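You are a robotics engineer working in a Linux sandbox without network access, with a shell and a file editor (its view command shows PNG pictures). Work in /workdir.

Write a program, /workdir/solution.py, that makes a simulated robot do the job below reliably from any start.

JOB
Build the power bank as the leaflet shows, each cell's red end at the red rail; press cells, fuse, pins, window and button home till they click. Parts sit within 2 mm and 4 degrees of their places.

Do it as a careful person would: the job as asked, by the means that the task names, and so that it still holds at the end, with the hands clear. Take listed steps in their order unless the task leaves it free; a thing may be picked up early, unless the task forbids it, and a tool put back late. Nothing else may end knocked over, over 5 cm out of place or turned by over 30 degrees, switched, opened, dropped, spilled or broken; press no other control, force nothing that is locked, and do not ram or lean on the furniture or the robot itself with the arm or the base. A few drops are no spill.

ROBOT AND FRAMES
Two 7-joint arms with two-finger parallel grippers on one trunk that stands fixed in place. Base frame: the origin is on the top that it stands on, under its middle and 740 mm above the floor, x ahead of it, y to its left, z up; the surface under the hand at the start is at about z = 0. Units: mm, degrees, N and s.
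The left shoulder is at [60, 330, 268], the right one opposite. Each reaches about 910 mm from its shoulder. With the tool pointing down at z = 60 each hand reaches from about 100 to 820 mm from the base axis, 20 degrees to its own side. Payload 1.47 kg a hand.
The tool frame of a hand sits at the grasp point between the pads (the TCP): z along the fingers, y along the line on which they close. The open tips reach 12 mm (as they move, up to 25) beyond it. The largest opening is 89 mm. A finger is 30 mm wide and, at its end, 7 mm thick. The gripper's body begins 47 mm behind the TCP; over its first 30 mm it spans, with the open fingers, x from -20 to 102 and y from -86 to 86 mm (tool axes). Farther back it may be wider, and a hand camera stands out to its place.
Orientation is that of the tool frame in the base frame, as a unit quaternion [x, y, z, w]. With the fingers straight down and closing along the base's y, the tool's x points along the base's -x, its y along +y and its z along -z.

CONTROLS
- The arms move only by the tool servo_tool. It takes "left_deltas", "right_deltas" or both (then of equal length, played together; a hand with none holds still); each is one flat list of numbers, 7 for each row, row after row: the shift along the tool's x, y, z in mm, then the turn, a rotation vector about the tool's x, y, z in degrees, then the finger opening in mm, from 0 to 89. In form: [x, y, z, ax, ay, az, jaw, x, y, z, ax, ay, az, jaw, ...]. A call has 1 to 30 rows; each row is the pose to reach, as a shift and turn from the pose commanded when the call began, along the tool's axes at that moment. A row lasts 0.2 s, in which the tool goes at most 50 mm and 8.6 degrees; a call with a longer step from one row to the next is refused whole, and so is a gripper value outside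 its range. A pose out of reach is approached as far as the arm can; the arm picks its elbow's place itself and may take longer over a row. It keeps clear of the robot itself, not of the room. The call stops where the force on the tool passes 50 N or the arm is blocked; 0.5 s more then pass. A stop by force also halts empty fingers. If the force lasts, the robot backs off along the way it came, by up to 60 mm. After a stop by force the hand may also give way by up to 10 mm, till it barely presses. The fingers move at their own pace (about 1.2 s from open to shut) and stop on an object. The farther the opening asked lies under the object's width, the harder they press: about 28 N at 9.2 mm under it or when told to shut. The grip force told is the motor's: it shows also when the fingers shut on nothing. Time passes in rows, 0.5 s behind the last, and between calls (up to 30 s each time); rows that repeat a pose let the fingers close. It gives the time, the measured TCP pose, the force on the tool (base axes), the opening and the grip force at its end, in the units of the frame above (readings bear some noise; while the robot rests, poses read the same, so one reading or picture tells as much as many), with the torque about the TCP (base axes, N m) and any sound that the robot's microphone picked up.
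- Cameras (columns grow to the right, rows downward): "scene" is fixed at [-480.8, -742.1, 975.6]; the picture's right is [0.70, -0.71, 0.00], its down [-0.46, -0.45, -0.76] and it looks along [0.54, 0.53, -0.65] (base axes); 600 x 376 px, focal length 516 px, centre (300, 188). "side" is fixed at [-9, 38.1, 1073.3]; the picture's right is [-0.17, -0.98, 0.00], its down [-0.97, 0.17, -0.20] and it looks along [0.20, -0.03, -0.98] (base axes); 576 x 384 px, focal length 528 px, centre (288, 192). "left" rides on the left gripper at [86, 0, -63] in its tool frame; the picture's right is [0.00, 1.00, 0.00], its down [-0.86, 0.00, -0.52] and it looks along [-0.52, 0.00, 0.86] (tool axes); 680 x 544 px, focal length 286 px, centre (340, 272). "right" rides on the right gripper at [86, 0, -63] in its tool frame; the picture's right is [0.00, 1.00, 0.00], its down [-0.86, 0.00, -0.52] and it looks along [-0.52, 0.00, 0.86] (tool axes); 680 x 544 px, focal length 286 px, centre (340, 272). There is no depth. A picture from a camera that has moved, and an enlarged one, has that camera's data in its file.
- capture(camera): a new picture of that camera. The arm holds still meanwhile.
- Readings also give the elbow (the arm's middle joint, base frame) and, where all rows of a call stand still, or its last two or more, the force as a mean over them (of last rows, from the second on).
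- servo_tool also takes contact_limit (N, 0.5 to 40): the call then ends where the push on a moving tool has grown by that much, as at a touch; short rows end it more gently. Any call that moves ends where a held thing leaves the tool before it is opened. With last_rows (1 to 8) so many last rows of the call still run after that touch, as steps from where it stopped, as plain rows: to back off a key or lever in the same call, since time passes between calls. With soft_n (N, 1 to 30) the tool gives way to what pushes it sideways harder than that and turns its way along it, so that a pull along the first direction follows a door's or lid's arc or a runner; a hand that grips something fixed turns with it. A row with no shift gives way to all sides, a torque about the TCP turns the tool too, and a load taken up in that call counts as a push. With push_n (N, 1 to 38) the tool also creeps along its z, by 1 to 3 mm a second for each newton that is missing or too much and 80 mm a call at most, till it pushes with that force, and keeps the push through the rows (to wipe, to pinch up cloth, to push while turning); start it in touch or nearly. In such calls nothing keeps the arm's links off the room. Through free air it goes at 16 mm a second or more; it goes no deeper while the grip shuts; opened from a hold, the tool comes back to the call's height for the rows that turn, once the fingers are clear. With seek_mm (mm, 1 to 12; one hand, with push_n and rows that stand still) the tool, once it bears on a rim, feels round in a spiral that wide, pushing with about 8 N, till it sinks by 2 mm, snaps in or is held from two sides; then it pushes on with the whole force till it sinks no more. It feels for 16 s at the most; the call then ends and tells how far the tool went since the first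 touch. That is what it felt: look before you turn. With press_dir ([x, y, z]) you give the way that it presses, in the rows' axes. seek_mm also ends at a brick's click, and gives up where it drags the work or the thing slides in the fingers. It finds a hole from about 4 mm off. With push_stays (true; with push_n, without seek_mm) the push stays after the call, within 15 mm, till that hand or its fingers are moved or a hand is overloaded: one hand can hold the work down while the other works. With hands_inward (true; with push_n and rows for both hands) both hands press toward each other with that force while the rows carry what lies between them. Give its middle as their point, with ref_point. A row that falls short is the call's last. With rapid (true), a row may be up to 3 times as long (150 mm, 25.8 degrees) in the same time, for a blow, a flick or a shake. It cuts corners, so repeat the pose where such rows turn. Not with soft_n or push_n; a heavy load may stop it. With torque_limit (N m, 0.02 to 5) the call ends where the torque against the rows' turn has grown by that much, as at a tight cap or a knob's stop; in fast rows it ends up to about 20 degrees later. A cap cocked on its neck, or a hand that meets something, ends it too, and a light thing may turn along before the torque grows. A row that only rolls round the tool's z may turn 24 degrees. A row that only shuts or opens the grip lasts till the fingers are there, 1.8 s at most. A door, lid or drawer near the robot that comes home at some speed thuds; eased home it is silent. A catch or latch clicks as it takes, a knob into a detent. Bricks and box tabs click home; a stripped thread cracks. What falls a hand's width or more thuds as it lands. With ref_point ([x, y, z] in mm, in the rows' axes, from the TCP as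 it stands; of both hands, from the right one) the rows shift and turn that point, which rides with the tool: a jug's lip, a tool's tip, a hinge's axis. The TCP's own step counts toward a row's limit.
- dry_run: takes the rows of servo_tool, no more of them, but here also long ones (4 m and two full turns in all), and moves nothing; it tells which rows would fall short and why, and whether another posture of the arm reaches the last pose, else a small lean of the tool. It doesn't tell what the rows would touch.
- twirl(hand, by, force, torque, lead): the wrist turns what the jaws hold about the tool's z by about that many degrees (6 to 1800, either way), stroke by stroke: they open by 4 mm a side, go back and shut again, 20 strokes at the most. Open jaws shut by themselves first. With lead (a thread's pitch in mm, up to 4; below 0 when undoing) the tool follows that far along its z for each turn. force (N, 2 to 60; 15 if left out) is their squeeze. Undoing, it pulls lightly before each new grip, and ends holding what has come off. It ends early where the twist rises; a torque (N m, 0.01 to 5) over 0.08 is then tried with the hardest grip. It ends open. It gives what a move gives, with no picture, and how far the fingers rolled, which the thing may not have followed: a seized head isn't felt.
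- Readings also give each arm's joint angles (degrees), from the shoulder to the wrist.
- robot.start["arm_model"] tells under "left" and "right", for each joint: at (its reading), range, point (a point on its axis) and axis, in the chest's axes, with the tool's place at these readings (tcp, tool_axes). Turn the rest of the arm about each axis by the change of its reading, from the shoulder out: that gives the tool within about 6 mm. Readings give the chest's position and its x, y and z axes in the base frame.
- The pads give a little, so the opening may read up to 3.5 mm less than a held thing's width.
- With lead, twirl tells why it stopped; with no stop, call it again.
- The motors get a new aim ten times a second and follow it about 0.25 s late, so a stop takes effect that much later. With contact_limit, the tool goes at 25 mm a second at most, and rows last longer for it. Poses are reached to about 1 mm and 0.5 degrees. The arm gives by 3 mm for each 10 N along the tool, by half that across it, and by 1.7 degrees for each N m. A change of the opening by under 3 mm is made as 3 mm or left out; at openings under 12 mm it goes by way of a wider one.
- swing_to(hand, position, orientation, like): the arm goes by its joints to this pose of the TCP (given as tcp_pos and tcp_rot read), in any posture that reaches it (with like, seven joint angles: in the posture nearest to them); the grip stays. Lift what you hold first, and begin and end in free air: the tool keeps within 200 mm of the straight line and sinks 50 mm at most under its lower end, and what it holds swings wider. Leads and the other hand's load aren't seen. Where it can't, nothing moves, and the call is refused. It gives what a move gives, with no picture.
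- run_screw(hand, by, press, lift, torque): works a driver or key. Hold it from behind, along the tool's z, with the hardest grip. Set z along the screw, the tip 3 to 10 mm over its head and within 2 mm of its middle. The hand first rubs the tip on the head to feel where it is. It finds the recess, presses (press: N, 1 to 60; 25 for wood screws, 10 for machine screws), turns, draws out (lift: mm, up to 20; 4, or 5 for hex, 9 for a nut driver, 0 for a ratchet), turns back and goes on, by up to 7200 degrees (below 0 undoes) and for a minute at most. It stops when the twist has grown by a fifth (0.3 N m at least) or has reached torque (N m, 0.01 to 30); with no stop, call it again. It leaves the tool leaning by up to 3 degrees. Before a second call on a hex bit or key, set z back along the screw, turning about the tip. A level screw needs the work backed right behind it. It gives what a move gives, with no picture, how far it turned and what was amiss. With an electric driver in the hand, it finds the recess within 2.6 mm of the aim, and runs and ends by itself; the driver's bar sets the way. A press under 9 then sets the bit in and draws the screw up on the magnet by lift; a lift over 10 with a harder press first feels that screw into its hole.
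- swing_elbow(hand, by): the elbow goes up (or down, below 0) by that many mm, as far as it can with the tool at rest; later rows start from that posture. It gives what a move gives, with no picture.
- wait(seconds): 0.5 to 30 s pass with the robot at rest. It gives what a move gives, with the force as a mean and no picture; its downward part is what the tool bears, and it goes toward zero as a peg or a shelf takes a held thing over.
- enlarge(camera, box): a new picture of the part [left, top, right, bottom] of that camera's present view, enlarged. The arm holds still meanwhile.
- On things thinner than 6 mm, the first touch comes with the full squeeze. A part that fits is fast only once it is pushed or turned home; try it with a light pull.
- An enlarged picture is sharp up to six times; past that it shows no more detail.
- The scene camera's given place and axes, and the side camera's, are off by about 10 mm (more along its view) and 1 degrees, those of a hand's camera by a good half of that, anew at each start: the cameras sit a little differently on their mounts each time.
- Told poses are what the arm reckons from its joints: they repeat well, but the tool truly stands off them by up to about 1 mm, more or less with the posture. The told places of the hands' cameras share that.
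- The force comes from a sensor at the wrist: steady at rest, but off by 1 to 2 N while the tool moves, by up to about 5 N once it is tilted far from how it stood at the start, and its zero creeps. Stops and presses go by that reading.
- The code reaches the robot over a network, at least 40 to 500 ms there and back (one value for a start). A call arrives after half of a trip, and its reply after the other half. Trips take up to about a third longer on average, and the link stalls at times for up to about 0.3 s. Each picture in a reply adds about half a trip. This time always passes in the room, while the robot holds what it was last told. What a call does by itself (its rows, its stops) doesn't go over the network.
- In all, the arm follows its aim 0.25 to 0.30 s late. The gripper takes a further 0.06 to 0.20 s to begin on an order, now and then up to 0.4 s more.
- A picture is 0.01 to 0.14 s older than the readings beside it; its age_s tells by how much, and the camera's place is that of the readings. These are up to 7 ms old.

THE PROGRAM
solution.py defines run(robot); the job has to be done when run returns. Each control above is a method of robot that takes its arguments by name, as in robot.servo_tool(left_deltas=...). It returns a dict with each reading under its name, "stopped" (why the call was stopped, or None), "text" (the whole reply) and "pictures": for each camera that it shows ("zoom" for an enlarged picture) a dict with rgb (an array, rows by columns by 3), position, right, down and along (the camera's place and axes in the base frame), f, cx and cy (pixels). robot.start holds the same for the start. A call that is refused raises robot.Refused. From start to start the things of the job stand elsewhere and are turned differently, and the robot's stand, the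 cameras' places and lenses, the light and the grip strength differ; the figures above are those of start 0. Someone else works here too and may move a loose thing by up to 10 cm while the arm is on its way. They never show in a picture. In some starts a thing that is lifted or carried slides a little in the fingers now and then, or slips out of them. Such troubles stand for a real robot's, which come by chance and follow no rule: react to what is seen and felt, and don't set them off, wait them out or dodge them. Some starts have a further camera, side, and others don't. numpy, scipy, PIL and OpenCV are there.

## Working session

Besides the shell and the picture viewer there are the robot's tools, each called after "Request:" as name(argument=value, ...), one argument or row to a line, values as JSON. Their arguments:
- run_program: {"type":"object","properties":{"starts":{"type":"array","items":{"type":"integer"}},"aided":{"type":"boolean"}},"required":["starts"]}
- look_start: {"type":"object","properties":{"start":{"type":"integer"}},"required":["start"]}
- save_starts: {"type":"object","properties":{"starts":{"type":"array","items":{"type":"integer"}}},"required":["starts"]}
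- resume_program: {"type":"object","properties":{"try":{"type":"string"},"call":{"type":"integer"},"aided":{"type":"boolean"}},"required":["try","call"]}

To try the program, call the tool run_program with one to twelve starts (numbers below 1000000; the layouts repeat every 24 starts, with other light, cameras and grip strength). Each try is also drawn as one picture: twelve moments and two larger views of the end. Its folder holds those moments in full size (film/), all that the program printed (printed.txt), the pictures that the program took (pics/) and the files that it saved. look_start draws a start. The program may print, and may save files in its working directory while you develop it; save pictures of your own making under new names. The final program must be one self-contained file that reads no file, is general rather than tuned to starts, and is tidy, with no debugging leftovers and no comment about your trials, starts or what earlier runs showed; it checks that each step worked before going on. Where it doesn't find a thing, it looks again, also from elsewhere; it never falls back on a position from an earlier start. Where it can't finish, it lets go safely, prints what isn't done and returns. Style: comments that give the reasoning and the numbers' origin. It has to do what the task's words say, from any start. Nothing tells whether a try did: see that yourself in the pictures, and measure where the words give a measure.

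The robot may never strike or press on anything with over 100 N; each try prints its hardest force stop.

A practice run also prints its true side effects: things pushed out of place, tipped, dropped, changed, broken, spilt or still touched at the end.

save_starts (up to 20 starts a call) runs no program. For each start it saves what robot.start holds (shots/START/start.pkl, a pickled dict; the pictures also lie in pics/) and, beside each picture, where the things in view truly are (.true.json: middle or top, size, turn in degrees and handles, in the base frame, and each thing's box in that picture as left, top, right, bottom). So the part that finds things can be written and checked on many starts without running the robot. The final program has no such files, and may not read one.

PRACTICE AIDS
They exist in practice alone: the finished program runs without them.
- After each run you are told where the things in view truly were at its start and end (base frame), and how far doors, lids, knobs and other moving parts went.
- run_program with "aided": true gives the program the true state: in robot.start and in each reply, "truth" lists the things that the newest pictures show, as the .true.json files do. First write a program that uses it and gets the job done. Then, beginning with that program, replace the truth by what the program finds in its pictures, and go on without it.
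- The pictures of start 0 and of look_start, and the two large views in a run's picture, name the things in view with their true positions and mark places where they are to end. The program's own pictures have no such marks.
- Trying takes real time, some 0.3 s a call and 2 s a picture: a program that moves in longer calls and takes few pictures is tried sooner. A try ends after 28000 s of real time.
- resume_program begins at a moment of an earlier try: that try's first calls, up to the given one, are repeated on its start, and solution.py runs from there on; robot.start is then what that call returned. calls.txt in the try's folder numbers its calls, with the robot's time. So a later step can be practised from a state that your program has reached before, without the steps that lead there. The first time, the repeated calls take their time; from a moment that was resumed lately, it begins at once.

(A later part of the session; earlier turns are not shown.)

```bash
cd /workdir; ls; ls dev; wc -l dev/*.py; tail -n 30 /tmp/dry/9/log.txt; ps aux | grep python | head
```

```text
dev
pics
runs
shots
solution.py
start0
truth.py
arm.py
ba.py
ba2.py
base.py
build.py
case1.pkl
col.py
drift.py
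drive.py
dry.py
dv.py
eye.py
fake.py
find.py
fing1.pkl
found
geo.py
grip.py
job.py
joint1.pkl
kin.py
lg.sh
lid.pkl
m2.py
m3.py
m4.py
m5.py
m6.py
m7.py
m8.py
m9.py
m_case.py
m_fing.py
m_joint.py
m_parts.py
meas.py
mk.py
mo.py
mont.py
ov.py
park.py
r2.pkl
r3.pkl
shapes.py
t1.py
t2.py
tf.py
tg.py
util.py
vf.py
vis.py
x1.py
x2.py
x3.py
   353 dev/arm.py
    45 dev/ba.py
    24 dev/ba2.py
    37 dev/base.py
     7 dev/build.py
    31 dev/col.py
    21 dev/drift.py
    38 dev/drive.py
    43 dev/dry.py
    51 dev/dv.py
   114 dev/eye.py
    26 dev/fake.py
   226 dev/find.py
    11 dev/geo.py
   178 dev/grip.py
   375 dev/job.py
   163 dev/kin.py
    22 dev/m2.py
    11 dev/m3.py
    24 dev/m4.py
     6 dev/m5.py
    37 dev/m6.py
    15 dev/m7.py
    20 dev/m8.py
    25 dev/m9.py
    24 dev/m_case.py
    42 dev/m_fing.py
    19 dev/m_joint.py
    36 dev/m_parts.py
    56 dev/meas.py
    12 dev/mk.py
     8 dev/mo.py
    12 dev/mont.py
    38 dev/ov.py
    15 dev/park.py
    86 dev/shapes.py
    14 dev/t1.py
    17 dev/t2.py
    23 dev/tf.py
    18 dev/tg.py
    16 dev/util.py
    13 dev/vf.py
   365 dev/vis.py
    39 dev/x1.py
    33 dev/x2.py
    25 dev/x3.py
  2814 total
approach [-0.08 -0.04 -0.02] #6613 5722.0 left [320.09 -89.71  90.96] F [0.0, 0.0, 0.0] gap 18.0 0.1 ['']
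closed #6614 5722.2 left [320.09 -89.71  90.96] F [0.0, 0.0, 0.0] gap 11.0 0.1 ['']
proceed put_down 24600.0
put down pad [320. -90.   2.] [10.29] [0.]
approach [-0.18 -0.05  0.03] #6617 5724.8 left [320.05 -89.74  90.97] F [0.0, 0.0, 0.0] gap 11.0 0.1 ['']
let go #6618 5725.0 left [320.05 -89.74  90.97] F [0.0, 0.0, 0.0] gap 18.0 0.1 ['']
plan [(np.float64(24657.2), 'left', np.float64(12.0), 2), (np.float64(24657.4), 'left', np.float64(12.0), 2), (np.float64(24658.9), 'right', np.float64(12.0), 2), (np.float64(24658.9), 'left', np.float64(12.0), 2), (np.float64(24659.1), 'left', np.float64(12.0), 2)] picks 14 {'left': 4, 'right': 4}
hover pad 0.95 [0. 0. 0. 0. 0. 0.] local [ 2.5   0.   25.68] lean 0.0
approach [-0.23 -0.02  0.02] #6625 5731.2 left [320.07 -89.6  101.13] F [0.0, 0.0, 0.0] gap 18.0 0.1 ['']
approach [-0.17 -0.02  0.01] #6626 5732.0 left [320.07 -89.65  90.94] F [0.0, 0.0, 0.0] gap 18.0 0.1 ['']
closed #6627 5732.2 left [320.07 -89.65  90.94] F [0.0, 0.0, 0.0] gap 11.0 0.1 ['']
proceed put_down 24650.0
put down pad [320. -90.   2.] [10.27] [0.]
approach [-0.21 -0.04  0.03] #6630 5734.8 left [320.04 -89.62  90.93] F [0.0, 0.0, 0.0] gap 11.0 0.1 ['']
let go #6631 5735.0 left [320.04 -89.62  90.93] F [0.0, 0.0, 0.0] gap 18.0 0.1 ['']
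plan [(np.float64(24707.5), 'left', np.float64(12.0), 2), (np.float64(24708.9), 'right', np.float64(12.0), 2), (np.float64(24709.3), 'left', np.float64(12.0), 2), (np.float64(24709.3), 'left', np.float64(12.0), 2), (np.float64(24709.4), 'right', np.float64(12.0), 2)] picks 14 {'left': 4, 'right': 4}
hover pad 0.95 [0. 0. 0. 0. 0. 0.] local [ 2.5   0.   25.68] lean 0.0
approach [-0.1  -0.06 -0.03] #6638 5743.2 left [320.1  -89.7  101.17] F [0.0, 0.0, 0.0] gap 18.0 0.1 ['']
approach [-0.08 -0.04 -0.02] #6639 5744.0 left [320.09 -89.71  90.97] F [0.0, 0.0, 0.0] gap 18.0 0.1 ['']
closed #6640 5744.2 left [320.09 -89.71  90.97] F [0.0, 0.0, 0.0] gap 11.0 0.1 ['']
proceed put_down 24700.0
put down pad [320. -90.   2.] [10.28] [0.]
approach [-0.18 -0.05  0.03] #6643 5746.8 left [320.05 -89.74  90.97] F [0.0, 0.0, 0.0] gap 11.0 0.1 ['']
let go #6644 5747.0 left [320.05 -89.74  90.97] F [0.0, 0.0, 0.0] gap 18.0 0.1 ['']
plan [(np.float64(24757.1), 'left', np.float64(12.0), 2), (np.float64(24757.7), 'left', np.float64(12.0), 2), (np.float64(24758.9), 'right', np.float64(12.0), 2), (np.float64(24758.9), 'left', np.float64(12.0), 2), (np.float64(24759.2), 'right', np.float64(12.0), 2)] picks 14 {'left': 4, 'right': 4}
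hover pad 0.95 [0. 0. 0. 0. 0. 0.] local [ 2.5   0.   25.68] lean 0.0
approach [-0.23 -0.02  0.02] #6651 5753.2 left [320.07 -89.6  101.13] F [0.0, 0.0, 0.0] gap 18.0 0.1 ['']
approach [-0.17 -0.02  0.01] #6652 5754.0 left [320.07 -89.65  90.94] F [0.0, 0.0, 0.0] gap 18.0 0.1 ['']
closed #6653 5754.2 left [320.07 -89.65  90.94] F [0.0, 0.0, 0.0] gap 11.0 0.1 ['']
proceed put_down 24750.0
agent    14350  0.0  0.0   4320  2652 ?        S    06:27   0:00 grep python
```

```bash
cd /workdir/dev; cat job.py
```

```text
#IMPORTS
from grip import *
#END

ORDER = ['board', 'torch', 'fuse'] + 6 * ['cell'] + 2 * ['pad'] + ['lid'] + 4 * ['pin'] + ['window', 'button']      # the leaflet's
HAND_OVER, PUT_DOWN = 15.0, 50.0                                    # what these detours cost, beside the grasps' costs
# The sides that a part may turn up when it is put down, the best first; from the slanted ones it keels over.
NUDGES = [(0, 0), (0.7, 0), (-0.7, 0), (0, 0.6), (0, -0.6), (0, 0), (1.4, 0), (-1.4, 0), (0.7, 0.7), (-0.7, -0.7), (0.7, -0.7), (-0.7, 0.7)]
RESTS = {'pin': [(1, 0, 0), (-1, 0, 0), (1, 0, 1), (-1, 0, 1)], 'button': [UP, (1, 0, 0), (-1, 0, 0)], 'cell': [(1, 0, 0), (-1, 0, 0)],
         'fuse': [(0, 1, 0), (0, -1, 0), (0, 1, 1), (0, -1, 1)]}


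def holds(hand, width):
    """Whether the fingers stand as they do on a grip of that width; the pads may give a little."""
    return width - 2.5 < hand.gap < width + 1.2


class Job(Bench):
    """Builds the power bank."""

    def __init__(self, robot):
        super().__init__(robot)
        self.homes = {name: list(fitting.homes) for name, fitting in FITTINGS.items()}     # those still empty
        self.width = 0.0                                            # of the grip on the part that is held
        self.put_downs = 0                                          # of the part that is being fitted
        self.clicked = False

    # ---- planning

    def obstacles(self, part):
        """All that the fingers must keep clear of. The leaflet's foot stands at x = 400 or farther, but behind the part."""
        foot = max(400.0, apply(part.T, part.points)[:, 0].max() + 2)
        leaflet = Solid([(x, y, z) for y in LEAFLET_Y for x, z in ((foot, 0), (foot + 90 * LEAFLET_LEAN, 90), (foot + 90, 0))])
        return self.known(part) + ARM_FEET + [([leaflet], np.eye(4))]

    def efforts(self, hand, runs, **how):
        """How hard it is for the hand to go through each of these runs of poses; inf where it can't."""
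        best = np.full(len(runs), np.inf)
        for first in range(0, len(runs), 40):
            cost, run, _ = hand.postures(runs[first:first + 40], tries=12, **{'other': np.array(PARKED[hand.other.name]), **how})
            np.minimum.at(best, first + run, 0.1 * cost)
        return best

    def in_reach(self, hand, ways):
        """The ways that this hand can go, with its effort added to their costs."""
        ways = sorted(ways, key=lambda w: w.costs.min())[:160]
        efforts = self.efforts(hand, [run_to(w.tools[w.costs.argmin()]) for w in ways])
        return [w._replace(costs=w.costs + effort) for w, effort in zip(ways, efforts) if np.isfinite(effort)]

    def endings(self, part, choice, hands):
        """For each of these hands, the ways to set the part into the case by these grasps. Any corner will do for a
        pin; cells and pads go in one beside the other."""
        homes = self.homes[part.name][:4 if part.name == 'pin' else 1]
        ways = placings(part, choice, self.case.T, homes, self.known(part))
        return {hand: self.in_reach(hand, ways) for hand in hands}

    def choose_pick(self, part):
        """The hand and the way to take up the part that lead to its home most surely, and the pose to carry it to."""
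        picks = pickings(part, all_grasps(part), self.obstacles(part))
        offered = [g for g in all_grasps(part) if upright(g) or any(p.grasps is g for p in picks)]
        endings = self.endings(part, offered, self.rig.arms)
        options = []
        for hand in self.rig.arms:
            for pick in self.in_reach(hand, picks):
                options.append((pick.costs + PUT_DOWN * (1 + self.put_downs), hand, pick, None))
                options += [(pick.costs + end.costs, hand, pick, end) for end in endings[hand] if end.grasps is pick.grasps]
                takers = [(end.costs + end.grasps.costs + sharing(pick.grasps, end.grasps)).min(axis=1)
                          for end in endings[hand.other] if gives(part, pick.grasps) and upright(end.grasps)]
                if takers:
                    options.append((pick.costs + HAND_OVER + np.min(takers, axis=0), hand, pick, None))
        best = []
        for costs, hand, pick, end in sorted(options, key=lambda option: option[0].min())[:10]:
            k = costs.argmin()
            run, cost = run_to(pick.tools[k]), costs[k] + 4
            if end:                                                 # a straight carry is low and gentle, a swing is neither
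                carry = [between(run[0], run_to(end.tools[k])[0], share) for share in np.linspace(0, 1, 8)]
                if np.isfinite(self.efforts(hand, [run + carry])[0]):
                    run, cost = run + carry, costs[k]
            best.append((cost, hand, pick.grasps.width, pick.grasps.local[k], run, end is not None))
        if not best or np.isinf(best[0][0]):
            raise Failed(f'no hand can get at the {part.name}')
        print('plan', [(round(b[0], 1), b[1].name, round(b[2], 1), len(b[4])) for b in best[:5]], 'picks', len(picks), {h.name: len(e) for h, e in endings.items()})  #DEV
        return min(best, key=lambda b: b[0])[1:]

    # ---- taking and letting go

    def note(self, what, hand):  #DEV
        brief(self.rig.reply, hand.name, f'{what} #{self.rig.calls}')  #DEV

    def close_on(self, part, hand, width, local):
        """Shut the hand on the part, which it then holds about as planned: the pads centre it and square it up."""
        truly = inv(hand.T) @ part.T
        hand.set_jaw(max(width - 3, 0) if part.name == 'pad' else 0)
        self.note('closed', hand)  #DEV
        if not holds(hand, width):
            hand.set_jaw(opening(width))
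            raise Failed(f'the {hand.name} hand missed the {part.name}')
        off = apply(truly, part.middle * (0, 0, 1)) - apply(local, part.middle * (0, 0, 1))
        part.hand, part.local, self.width = hand, shift(off[0], 0, off[2]) @ local, width
        hand.load = spheres_round(part)

    def let_go(self, part):
        hand = part.hand
        part.put(part.T)
        hand.load = []
        hand.set_jaw(opening(self.width))
        self.note('let go', hand)  #DEV
        hand.rise()

    def approach(self, hand, T, short=1.5, step=8.0):
        """Go to T, ready to stop at a touch; whether it got to within so many mm."""
        hand.line(T, step=step, contact_limit=5)
        self.note(f'approach {(inv(T) @ hand.T)[:3, 3]}', hand)  #DEV
        return distance(hand.T, T) < short

    def pick(self, part):
        hand, width, local, run, direct = self.choose_pick(part)
        TAG[0] = 'pick_' + part.name  #DEV
        hand.other.park()
        hand.set_jaw(opening(width) + 14)                           # the wider gap lets the camera see the part
        try:
            hand.travel(run)
        except NoWay:
            hand.travel(run[:2])
        # The arm's errors differ with its posture, so the part is placed once more from this one.
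        part.put(run[1] @ local)
        pic, known = hand.picture(around(apply(part.T, part.points), 8)), self.known(part)
        merit, T = part.judge(part.T, [pic], stiffness((0.8, 0.8, 0.4), np.array((0.5, 0.5, 1.5)) / (1 + part.radius / 50)), known, (2.5, 1.5, 0.8, 0.5))
        print('hover', part.name, round(merit, 2), offset_of(T, part.T) * (1, 1, 1, 57, 57, 57), 'local', local[:3, 3], 'lean', np.degrees(np.arccos(min(1, -run[1][2, 2]))).round())  #DEV
        if merit < SURE:
            raise Failed(f'the {part.name} is not under the hand')
        part.put(T)
        # A grasp that isn't the last may be as deep as the fingers get, which counts for much on a thin part.
        tool, deeper = T @ inv(local), 0 if direct else 1.2
        hand.line(tool @ inv(run[1]) @ run[0] @ shift(z=3), jaw=opening(width))
        if not (self.approach(hand, tool @ shift(z=-9)) and self.approach(hand, tool @ shift(z=deeper), 1.5 + deeper, step=3)):
            hand.line(run[0])
            raise Failed(f'the fingers met something at the {part.name}')
        self.close_on(part, hand, width, local)
        hand.line(shift(z=15) @ hand.aim, step=6)
        hand.rise()

    def check_hold(self, part, pic):
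        """Set right where the part is in the fingers. It may have slid along the pads or turned between them."""
        hand, tool = part.hand, part.hand.T
        firm = stiffness((0.4, 0.1, 0.4), (0.4, 1, 0.4), tool)
        T, share = fit(part.solids, part.T, [pic], firm, (1.5, 1, 0.6, 0.5))
        score = agreement([pic], part.solids, T, blur=0.6)[0]
        print('hold', part.name, round(share, 2), round(score, 2), offset_of(inv(tool) @ T, part.local) * (1, 1, 1, 57, 57, 57), 'gap', hand.gap)  #DEV
        part.put(T, hand)

    # ---- from hand to hand

    def meetings(self, part, taker):
        """Poses of the part in the air at which its holder and the other hand could both have it."""
        side, ahead = part.hand.chain.side, part.local[2, :3]                              # ahead: the giver's z on the part
        half = np.degrees(np.arccos(np.clip(-ahead[2], -1, 1))) / 2
        across, middle = unit(ahead + EZ), unit(ahead - EZ) if half < 80 else EX
        pair = np.column_stack([np.cross(across, middle), across, middle])
        pitches = (0, -20, 20) if half < 80 else range(0, 360, 45)
        return [pose(turn(EZ, yaw) @ turn(EY, pitch) @ np.diag([side, -side, -1]) @ pair.T, (x, y, z))
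                for x, y, z in ((300, 0, 110), (330, 0, 190)) for yaw in (0, -25, 25) for pitch in pitches]

    def hand_over(self, part, width, local):
        giver, taker = part.hand, part.hand.other
        TAG[0] = 'give_' + part.name  #DEV
        taker.park()
        taker.set_jaw(opening(width) + 14)
        poses = self.meetings(part, taker)
        efforts = self.efforts(giver, [[T @ inv(part.local)] for T in poses], floor=CLUTTER_TOP)
        efforts += self.efforts(taker, [[T @ inv(local) @ shift(z=-back) for back in (60, 0)] for T in poses], floor=CLUTTER_TOP, other=False)
        if np.isinf(efforts.min()):
            raise NoWay('the hands cannot meet')
        giver.travel([poses[efforts.argmin()] @ inv(part.local)])
        self.check_hold(part, giver.picture(around(apply(part.T, part.points), 6)))
        taker.travel([part.T @ inv(local) @ shift(z=-back) for back in (60, 25, 0)], near=True)
        # The giver's fingers are large and well known: they show the taker's camera how the two arms' reckonings differ.
        tips = [Solid(apply(inv(part.local), s.points), s.colour) for s in fingers(round(giver.gap, 1))]
        T, pics = part.T, []
        for back in (60, 22):
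            taker.line(T @ inv(local) @ shift(z=-back))
            pics.append(taker.picture(around(apply(T, part.points), 22)))
            pics[-1].screens.pop()
            T, share = fit(part.solids + tips, T, pics, stiffness(1.5, 0.5), middle=part.T)
            print('meet', round(share, 2), offset_of(T, part.T) * (1, 1, 1, 57, 57, 57))  #DEV
        seen, share = fit(part.solids, T, pics, stiffness(0.5, 1), (1.2, 0.8, 0.5), [(tips, T)])
        print('meet part', round(share, 2), offset_of(seen, T) * (1, 1, 1, 57, 57, 57))  #DEV
        if share < 0.25:
            taker.line(taker.aim @ shift(z=-50))
            raise Failed(f'the {part.name} is not seen in the other hand')
        taker.set_jaw(opening(width))
        before = part.local, self.width
        try:
            if not self.approach(taker, seen @ inv(local), 2, step=5):
                raise Failed('the hands met too early')
            part.put(seen)
            self.close_on(part, taker, width, local)
        except Failed:
            part.hand, (part.local, self.width) = giver, before
            taker.line(taker.aim @ shift(z=-60))
            raise
        giver.load = []
        giver.set_jaw(before[1] + 16)
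        giver.line(giver.aim @ shift(z=-70))
        self.note('given', taker)  #DEV

    def put_down(self, part):
        """Lay a held part down where there is the most room and both hands can get at it."""
        hand, things = part.hand, self.obstacles(part)
        spots = lattice(200, 10) + (270, -20, 2)
        spots = spots[(np.abs(spots[:, 0] - 285) < 70) & (np.abs(spots[:, 1]) < 170)]
        room = gaps(spots[:, None], things, 70).min(axis=0)
        spot = spots[np.argmax(room - 0.05 * np.linalg.norm(spots - (300, 0, 0), axis=1))]
        held, ways = Grasps(self.width, part.local[None], np.zeros(1)), []
        for rank, up in enumerate(RESTS.get(part.name, [UP, *FLANKS, DOWN])):
            for yaw in range(0, 360, 30):
                T = pose(turn(EZ, yaw) @ resting(up)) @ shift(*-part.middle)
                T = shift(*spot[:2], -apply(T, part.points)[:, 2].min()) @ T
                if found := settings(held, np.eye(4), T, 12, things, 55):
                    ways.append(found._replace(costs=found.costs + 10 * rank))
        ways = self.in_reach(hand, ways)
        if not ways:
            raise Failed(f'the {part.name} cannot be put down')
        best = min(ways, key=lambda w: w.costs[0])
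        print('put down', part.name, spot, best.costs, best.drops)  #DEV
        tool = shift(z=best.drops[0] - 0.5) @ best.tools[0]
        hand.other.park()
        hand.travel([self.above(hand, tool), tool])
        self.approach(hand, tool)
        self.put_downs += 1
        self.let_go(part)

    # ---- into the case

    def above(self, hand, tool):
        """The pose straight over this one in which the hand and its load clear everything on the table."""
        return shift(z=CLUTTER_TOP + 12 - hand.lowest(tool)) @ tool

    def sight_case(self, pic, part, prior):
        T, share = fit(self.case.solids, self.case.T, [pic], prior, screens=self.known(self.case))
        print('case', round(share, 2), round(agreement([pic], self.case.solids, T, blur=0.6, screens=self.known(self.case))[0], 2), offset_of(T, self.case.T) * (1, 1, 1, 57, 57, 57))  #DEV
        self.case.put(T)
        return share

    def install(self, part, seat, drop):
        hand, fitting = part.hand, FITTINGS[part.name]
        TAG[0] = 'set_' + part.name  #DEV

        def tool(height):
            return self.case.T @ shift(z=height) @ seat @ inv(part.local)

        hand.other.park()
        high = self.above(hand, tool(0))
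        aside = self.case.T[:3, 1] * 95 * np.sign(self.case.T[:3, 1] @ (1, hand.chain.side, 0)) * (part.name == 'lid')    # it would hide the case
        hand.travel([shift(*aside) @ high, high, tool(drop)])
        pic = hand.picture(around(np.vstack([apply(t.T, t.points) for t in (self.case, part)]), 8))
        self.check_hold(part, pic)
        if self.sight_case(pic, part, stiffness((3, 3, 0.8), (0.15, 0.15, 2))) < 0.25:
            self.case.put(None)
            raise Failed('the case is not where it was')
        hand.line(self.above(hand, tool(0)))
        if not self.approach(hand, tool(fitting.entry + 7)):
            raise Failed(f'the {part.name} met something over the case')
        if part.name != 'lid':
            pic = hand.picture(around(apply(part.T, part.points), 22))
            self.check_hold(part, pic)
            self.sight_case(pic, part, stiffness(0.3, 0.05))
        clicks = self.rig.clicks
        for nudge in NUDGES:
            aside = shift(*hand.T[:3, :2] @ nudge * (1, 1, 0))
            hand.line(aside @ tool(fitting.entry + 2.5))
            self.approach(hand, aside @ tool(drop if drop else -1), step=2.5)
            over = (inv(self.case.T) @ part.T)[:3, 3] - seat[:3, 3]
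            print('set', part.name, 'nudge', nudge, 'drop', round(drop, 1), 'over', over)  #DEV
            if over[2] < max(drop + 1.2, fitting.sunk):
                break
            hand.line(shift(z=fitting.entry + 2.5 - over[2]) @ hand.aim)
        else:
            raise Failed(f'the {part.name} does not go in')
        self.let_go(part)
        part.put(self.case.T @ seat)
        if fitting.top and self.rig.clicks == clicks:
            self.press(part, seat, hand)
        self.verify(part, seat, hand)

    def press(self, part, seat, hand):
        """Press the part home with the shut finger tips, which stand side by side along the case."""
        x, y, z = seat[:3, 3]
        outward = 1.5 * np.sign(x) * (part.name == 'pin')           # from the lid's side
        top = (x + outward, y, z + FITTINGS[part.name].top + tip_reach(0))
        runs = [run_to(self.case.T @ pose(down(yaw), top)) for yaw in (90, -90)]
        efforts = np.array([self.efforts(h, runs) for h in (hand, hand.other)]) + [[0], [20]]
        hand, (high, tool) = (hand, hand.other)[efforts.argmin() // 2], runs[efforts.argmin() % 2]
        hand.other.park()
        hand.set_jaw(0)
        hand.travel([high, tool])
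        clicks, idle = self.rig.clicks, hand.read('force')
        self.approach(hand, shift(z=-1) @ tool, step=4)
        # The arm gives sideways under a load; each step takes back how far it has slid and how hard it drags.
        for _ in range(18):
            force = hand.read('force') - idle
            print('   press', hand.T[:3, 3] - tool[:3, 3], force)  #DEV
            if self.rig.clicks > clicks or force[2] > 36:
                break
            dx, dy, _ = 0.7 * (tool - hand.T)[:3, 3] + 0.1 * force
            hand.servo([shift(dx, dy, -1.5) @ hand.aim], bearing=True)
        hand.line(shift(z=12) @ tool, step=6)
        hand.rise()

    def verify(self, part, seat, hand):
        TAG[0] = 'ver_' + part.name  #DEV
        hand = min(self.rig.arms, key=lambda h: distance(h.T, self.case.T))
        hand.set_jaw(89)
        pic = hand.picture(around(apply(self.case.T, self.case.points), 8))
        self.sight_case(pic, part, stiffness((3, 3, 0.8), (0.15, 0.15, 2)))
        T, share = fit(part.solids, self.case.T @ seat, [pic], stiffness(1.5, 4), screens=self.known(part))
        print('verify', part.name, round(share, 2), round(agreement([pic], part.solids, T, blur=0.6, screens=self.known(part))[0], 2), offset_of(inv(self.case.T) @ T, seat) * (1, 1, 1, 57, 57, 57))  #DEV
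        self.seat(part, seat)

    def seat(self, part, seat):
        """Count the part as a piece of the case from now on."""
        weight = 1.0 if part.name == 'lid' else 0.3
        self.case.solids = self.case.solids + [Solid(apply(seat, s.points), s.colour, s.weight * weight) for s in part.solids]
        self.homes[part.name] = [home for home in self.homes[part.name] if distance(home, seat) > 1]
        self.things.remove(part)

    def proceed(self, part):
        """With the part in a hand: set it in, or else hand it over, or else put it down to take it anew."""
        hand, held = part.hand, Grasps(self.width, part.local[None], np.zeros(1))
        options = [(PUT_DOWN * (1 + self.put_downs), self.put_down, ())]
        options += [(end.costs[0], self.install, (end.home, end.drops[0])) for end in self.endings(part, [held], [hand])[hand]]
        if gives(part, held):
            for end in self.endings(part, [g for g in all_grasps(part) if upright(g)], [hand.other])[hand.other]:
                costs = HAND_OVER + end.costs + end.grasps.costs + sharing(held, end.grasps)[0]
                options.append((costs.min(), self.hand_over, (end.grasps.width, end.grasps.local[costs.argmin()])))
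        cost, step, arguments = min(options, key=lambda option: option[0])
        print('proceed', step.__name__, round(cost, 1))  #DEV
        step(part, *arguments)

    def fit_one(self, name):
        """Bring one part of this kind to its home, whatever it takes."""
        self.put_downs, failures = 0, 0
        part = None
        while part is None or part in self.things:
            try:
                if part is not None and part.hand and not holds(part.hand, self.width):
                    part.hand.load = []
                    part.put(None)
                if self.case.local is None or not any(t.name == name and t.local is not None for t in self.things):
                    self.survey(40 * bool(failures))
                if part is None or part.hand is None:
                    part = next((t for t in self.things if t.name == name and t.local is not None), None)
                    if part is None:
                        raise Failed(f'no {name} is to be seen')
                    self.inspect(part)
                    self.pick(part)
                self.proceed(part)
            except Failed as failure:
                print('FAILED', failure)  #DEV
                for hand in self.rig.arms:
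                    hand.rise()
                failures += 1
                if failures > 4:
                    raise

    def build(self):
        self.calibrate()
        self.survey()
        for name in ORDER:
            self.fit_one(name)


def run(robot):
    job = Job(robot)
    job.build()
```

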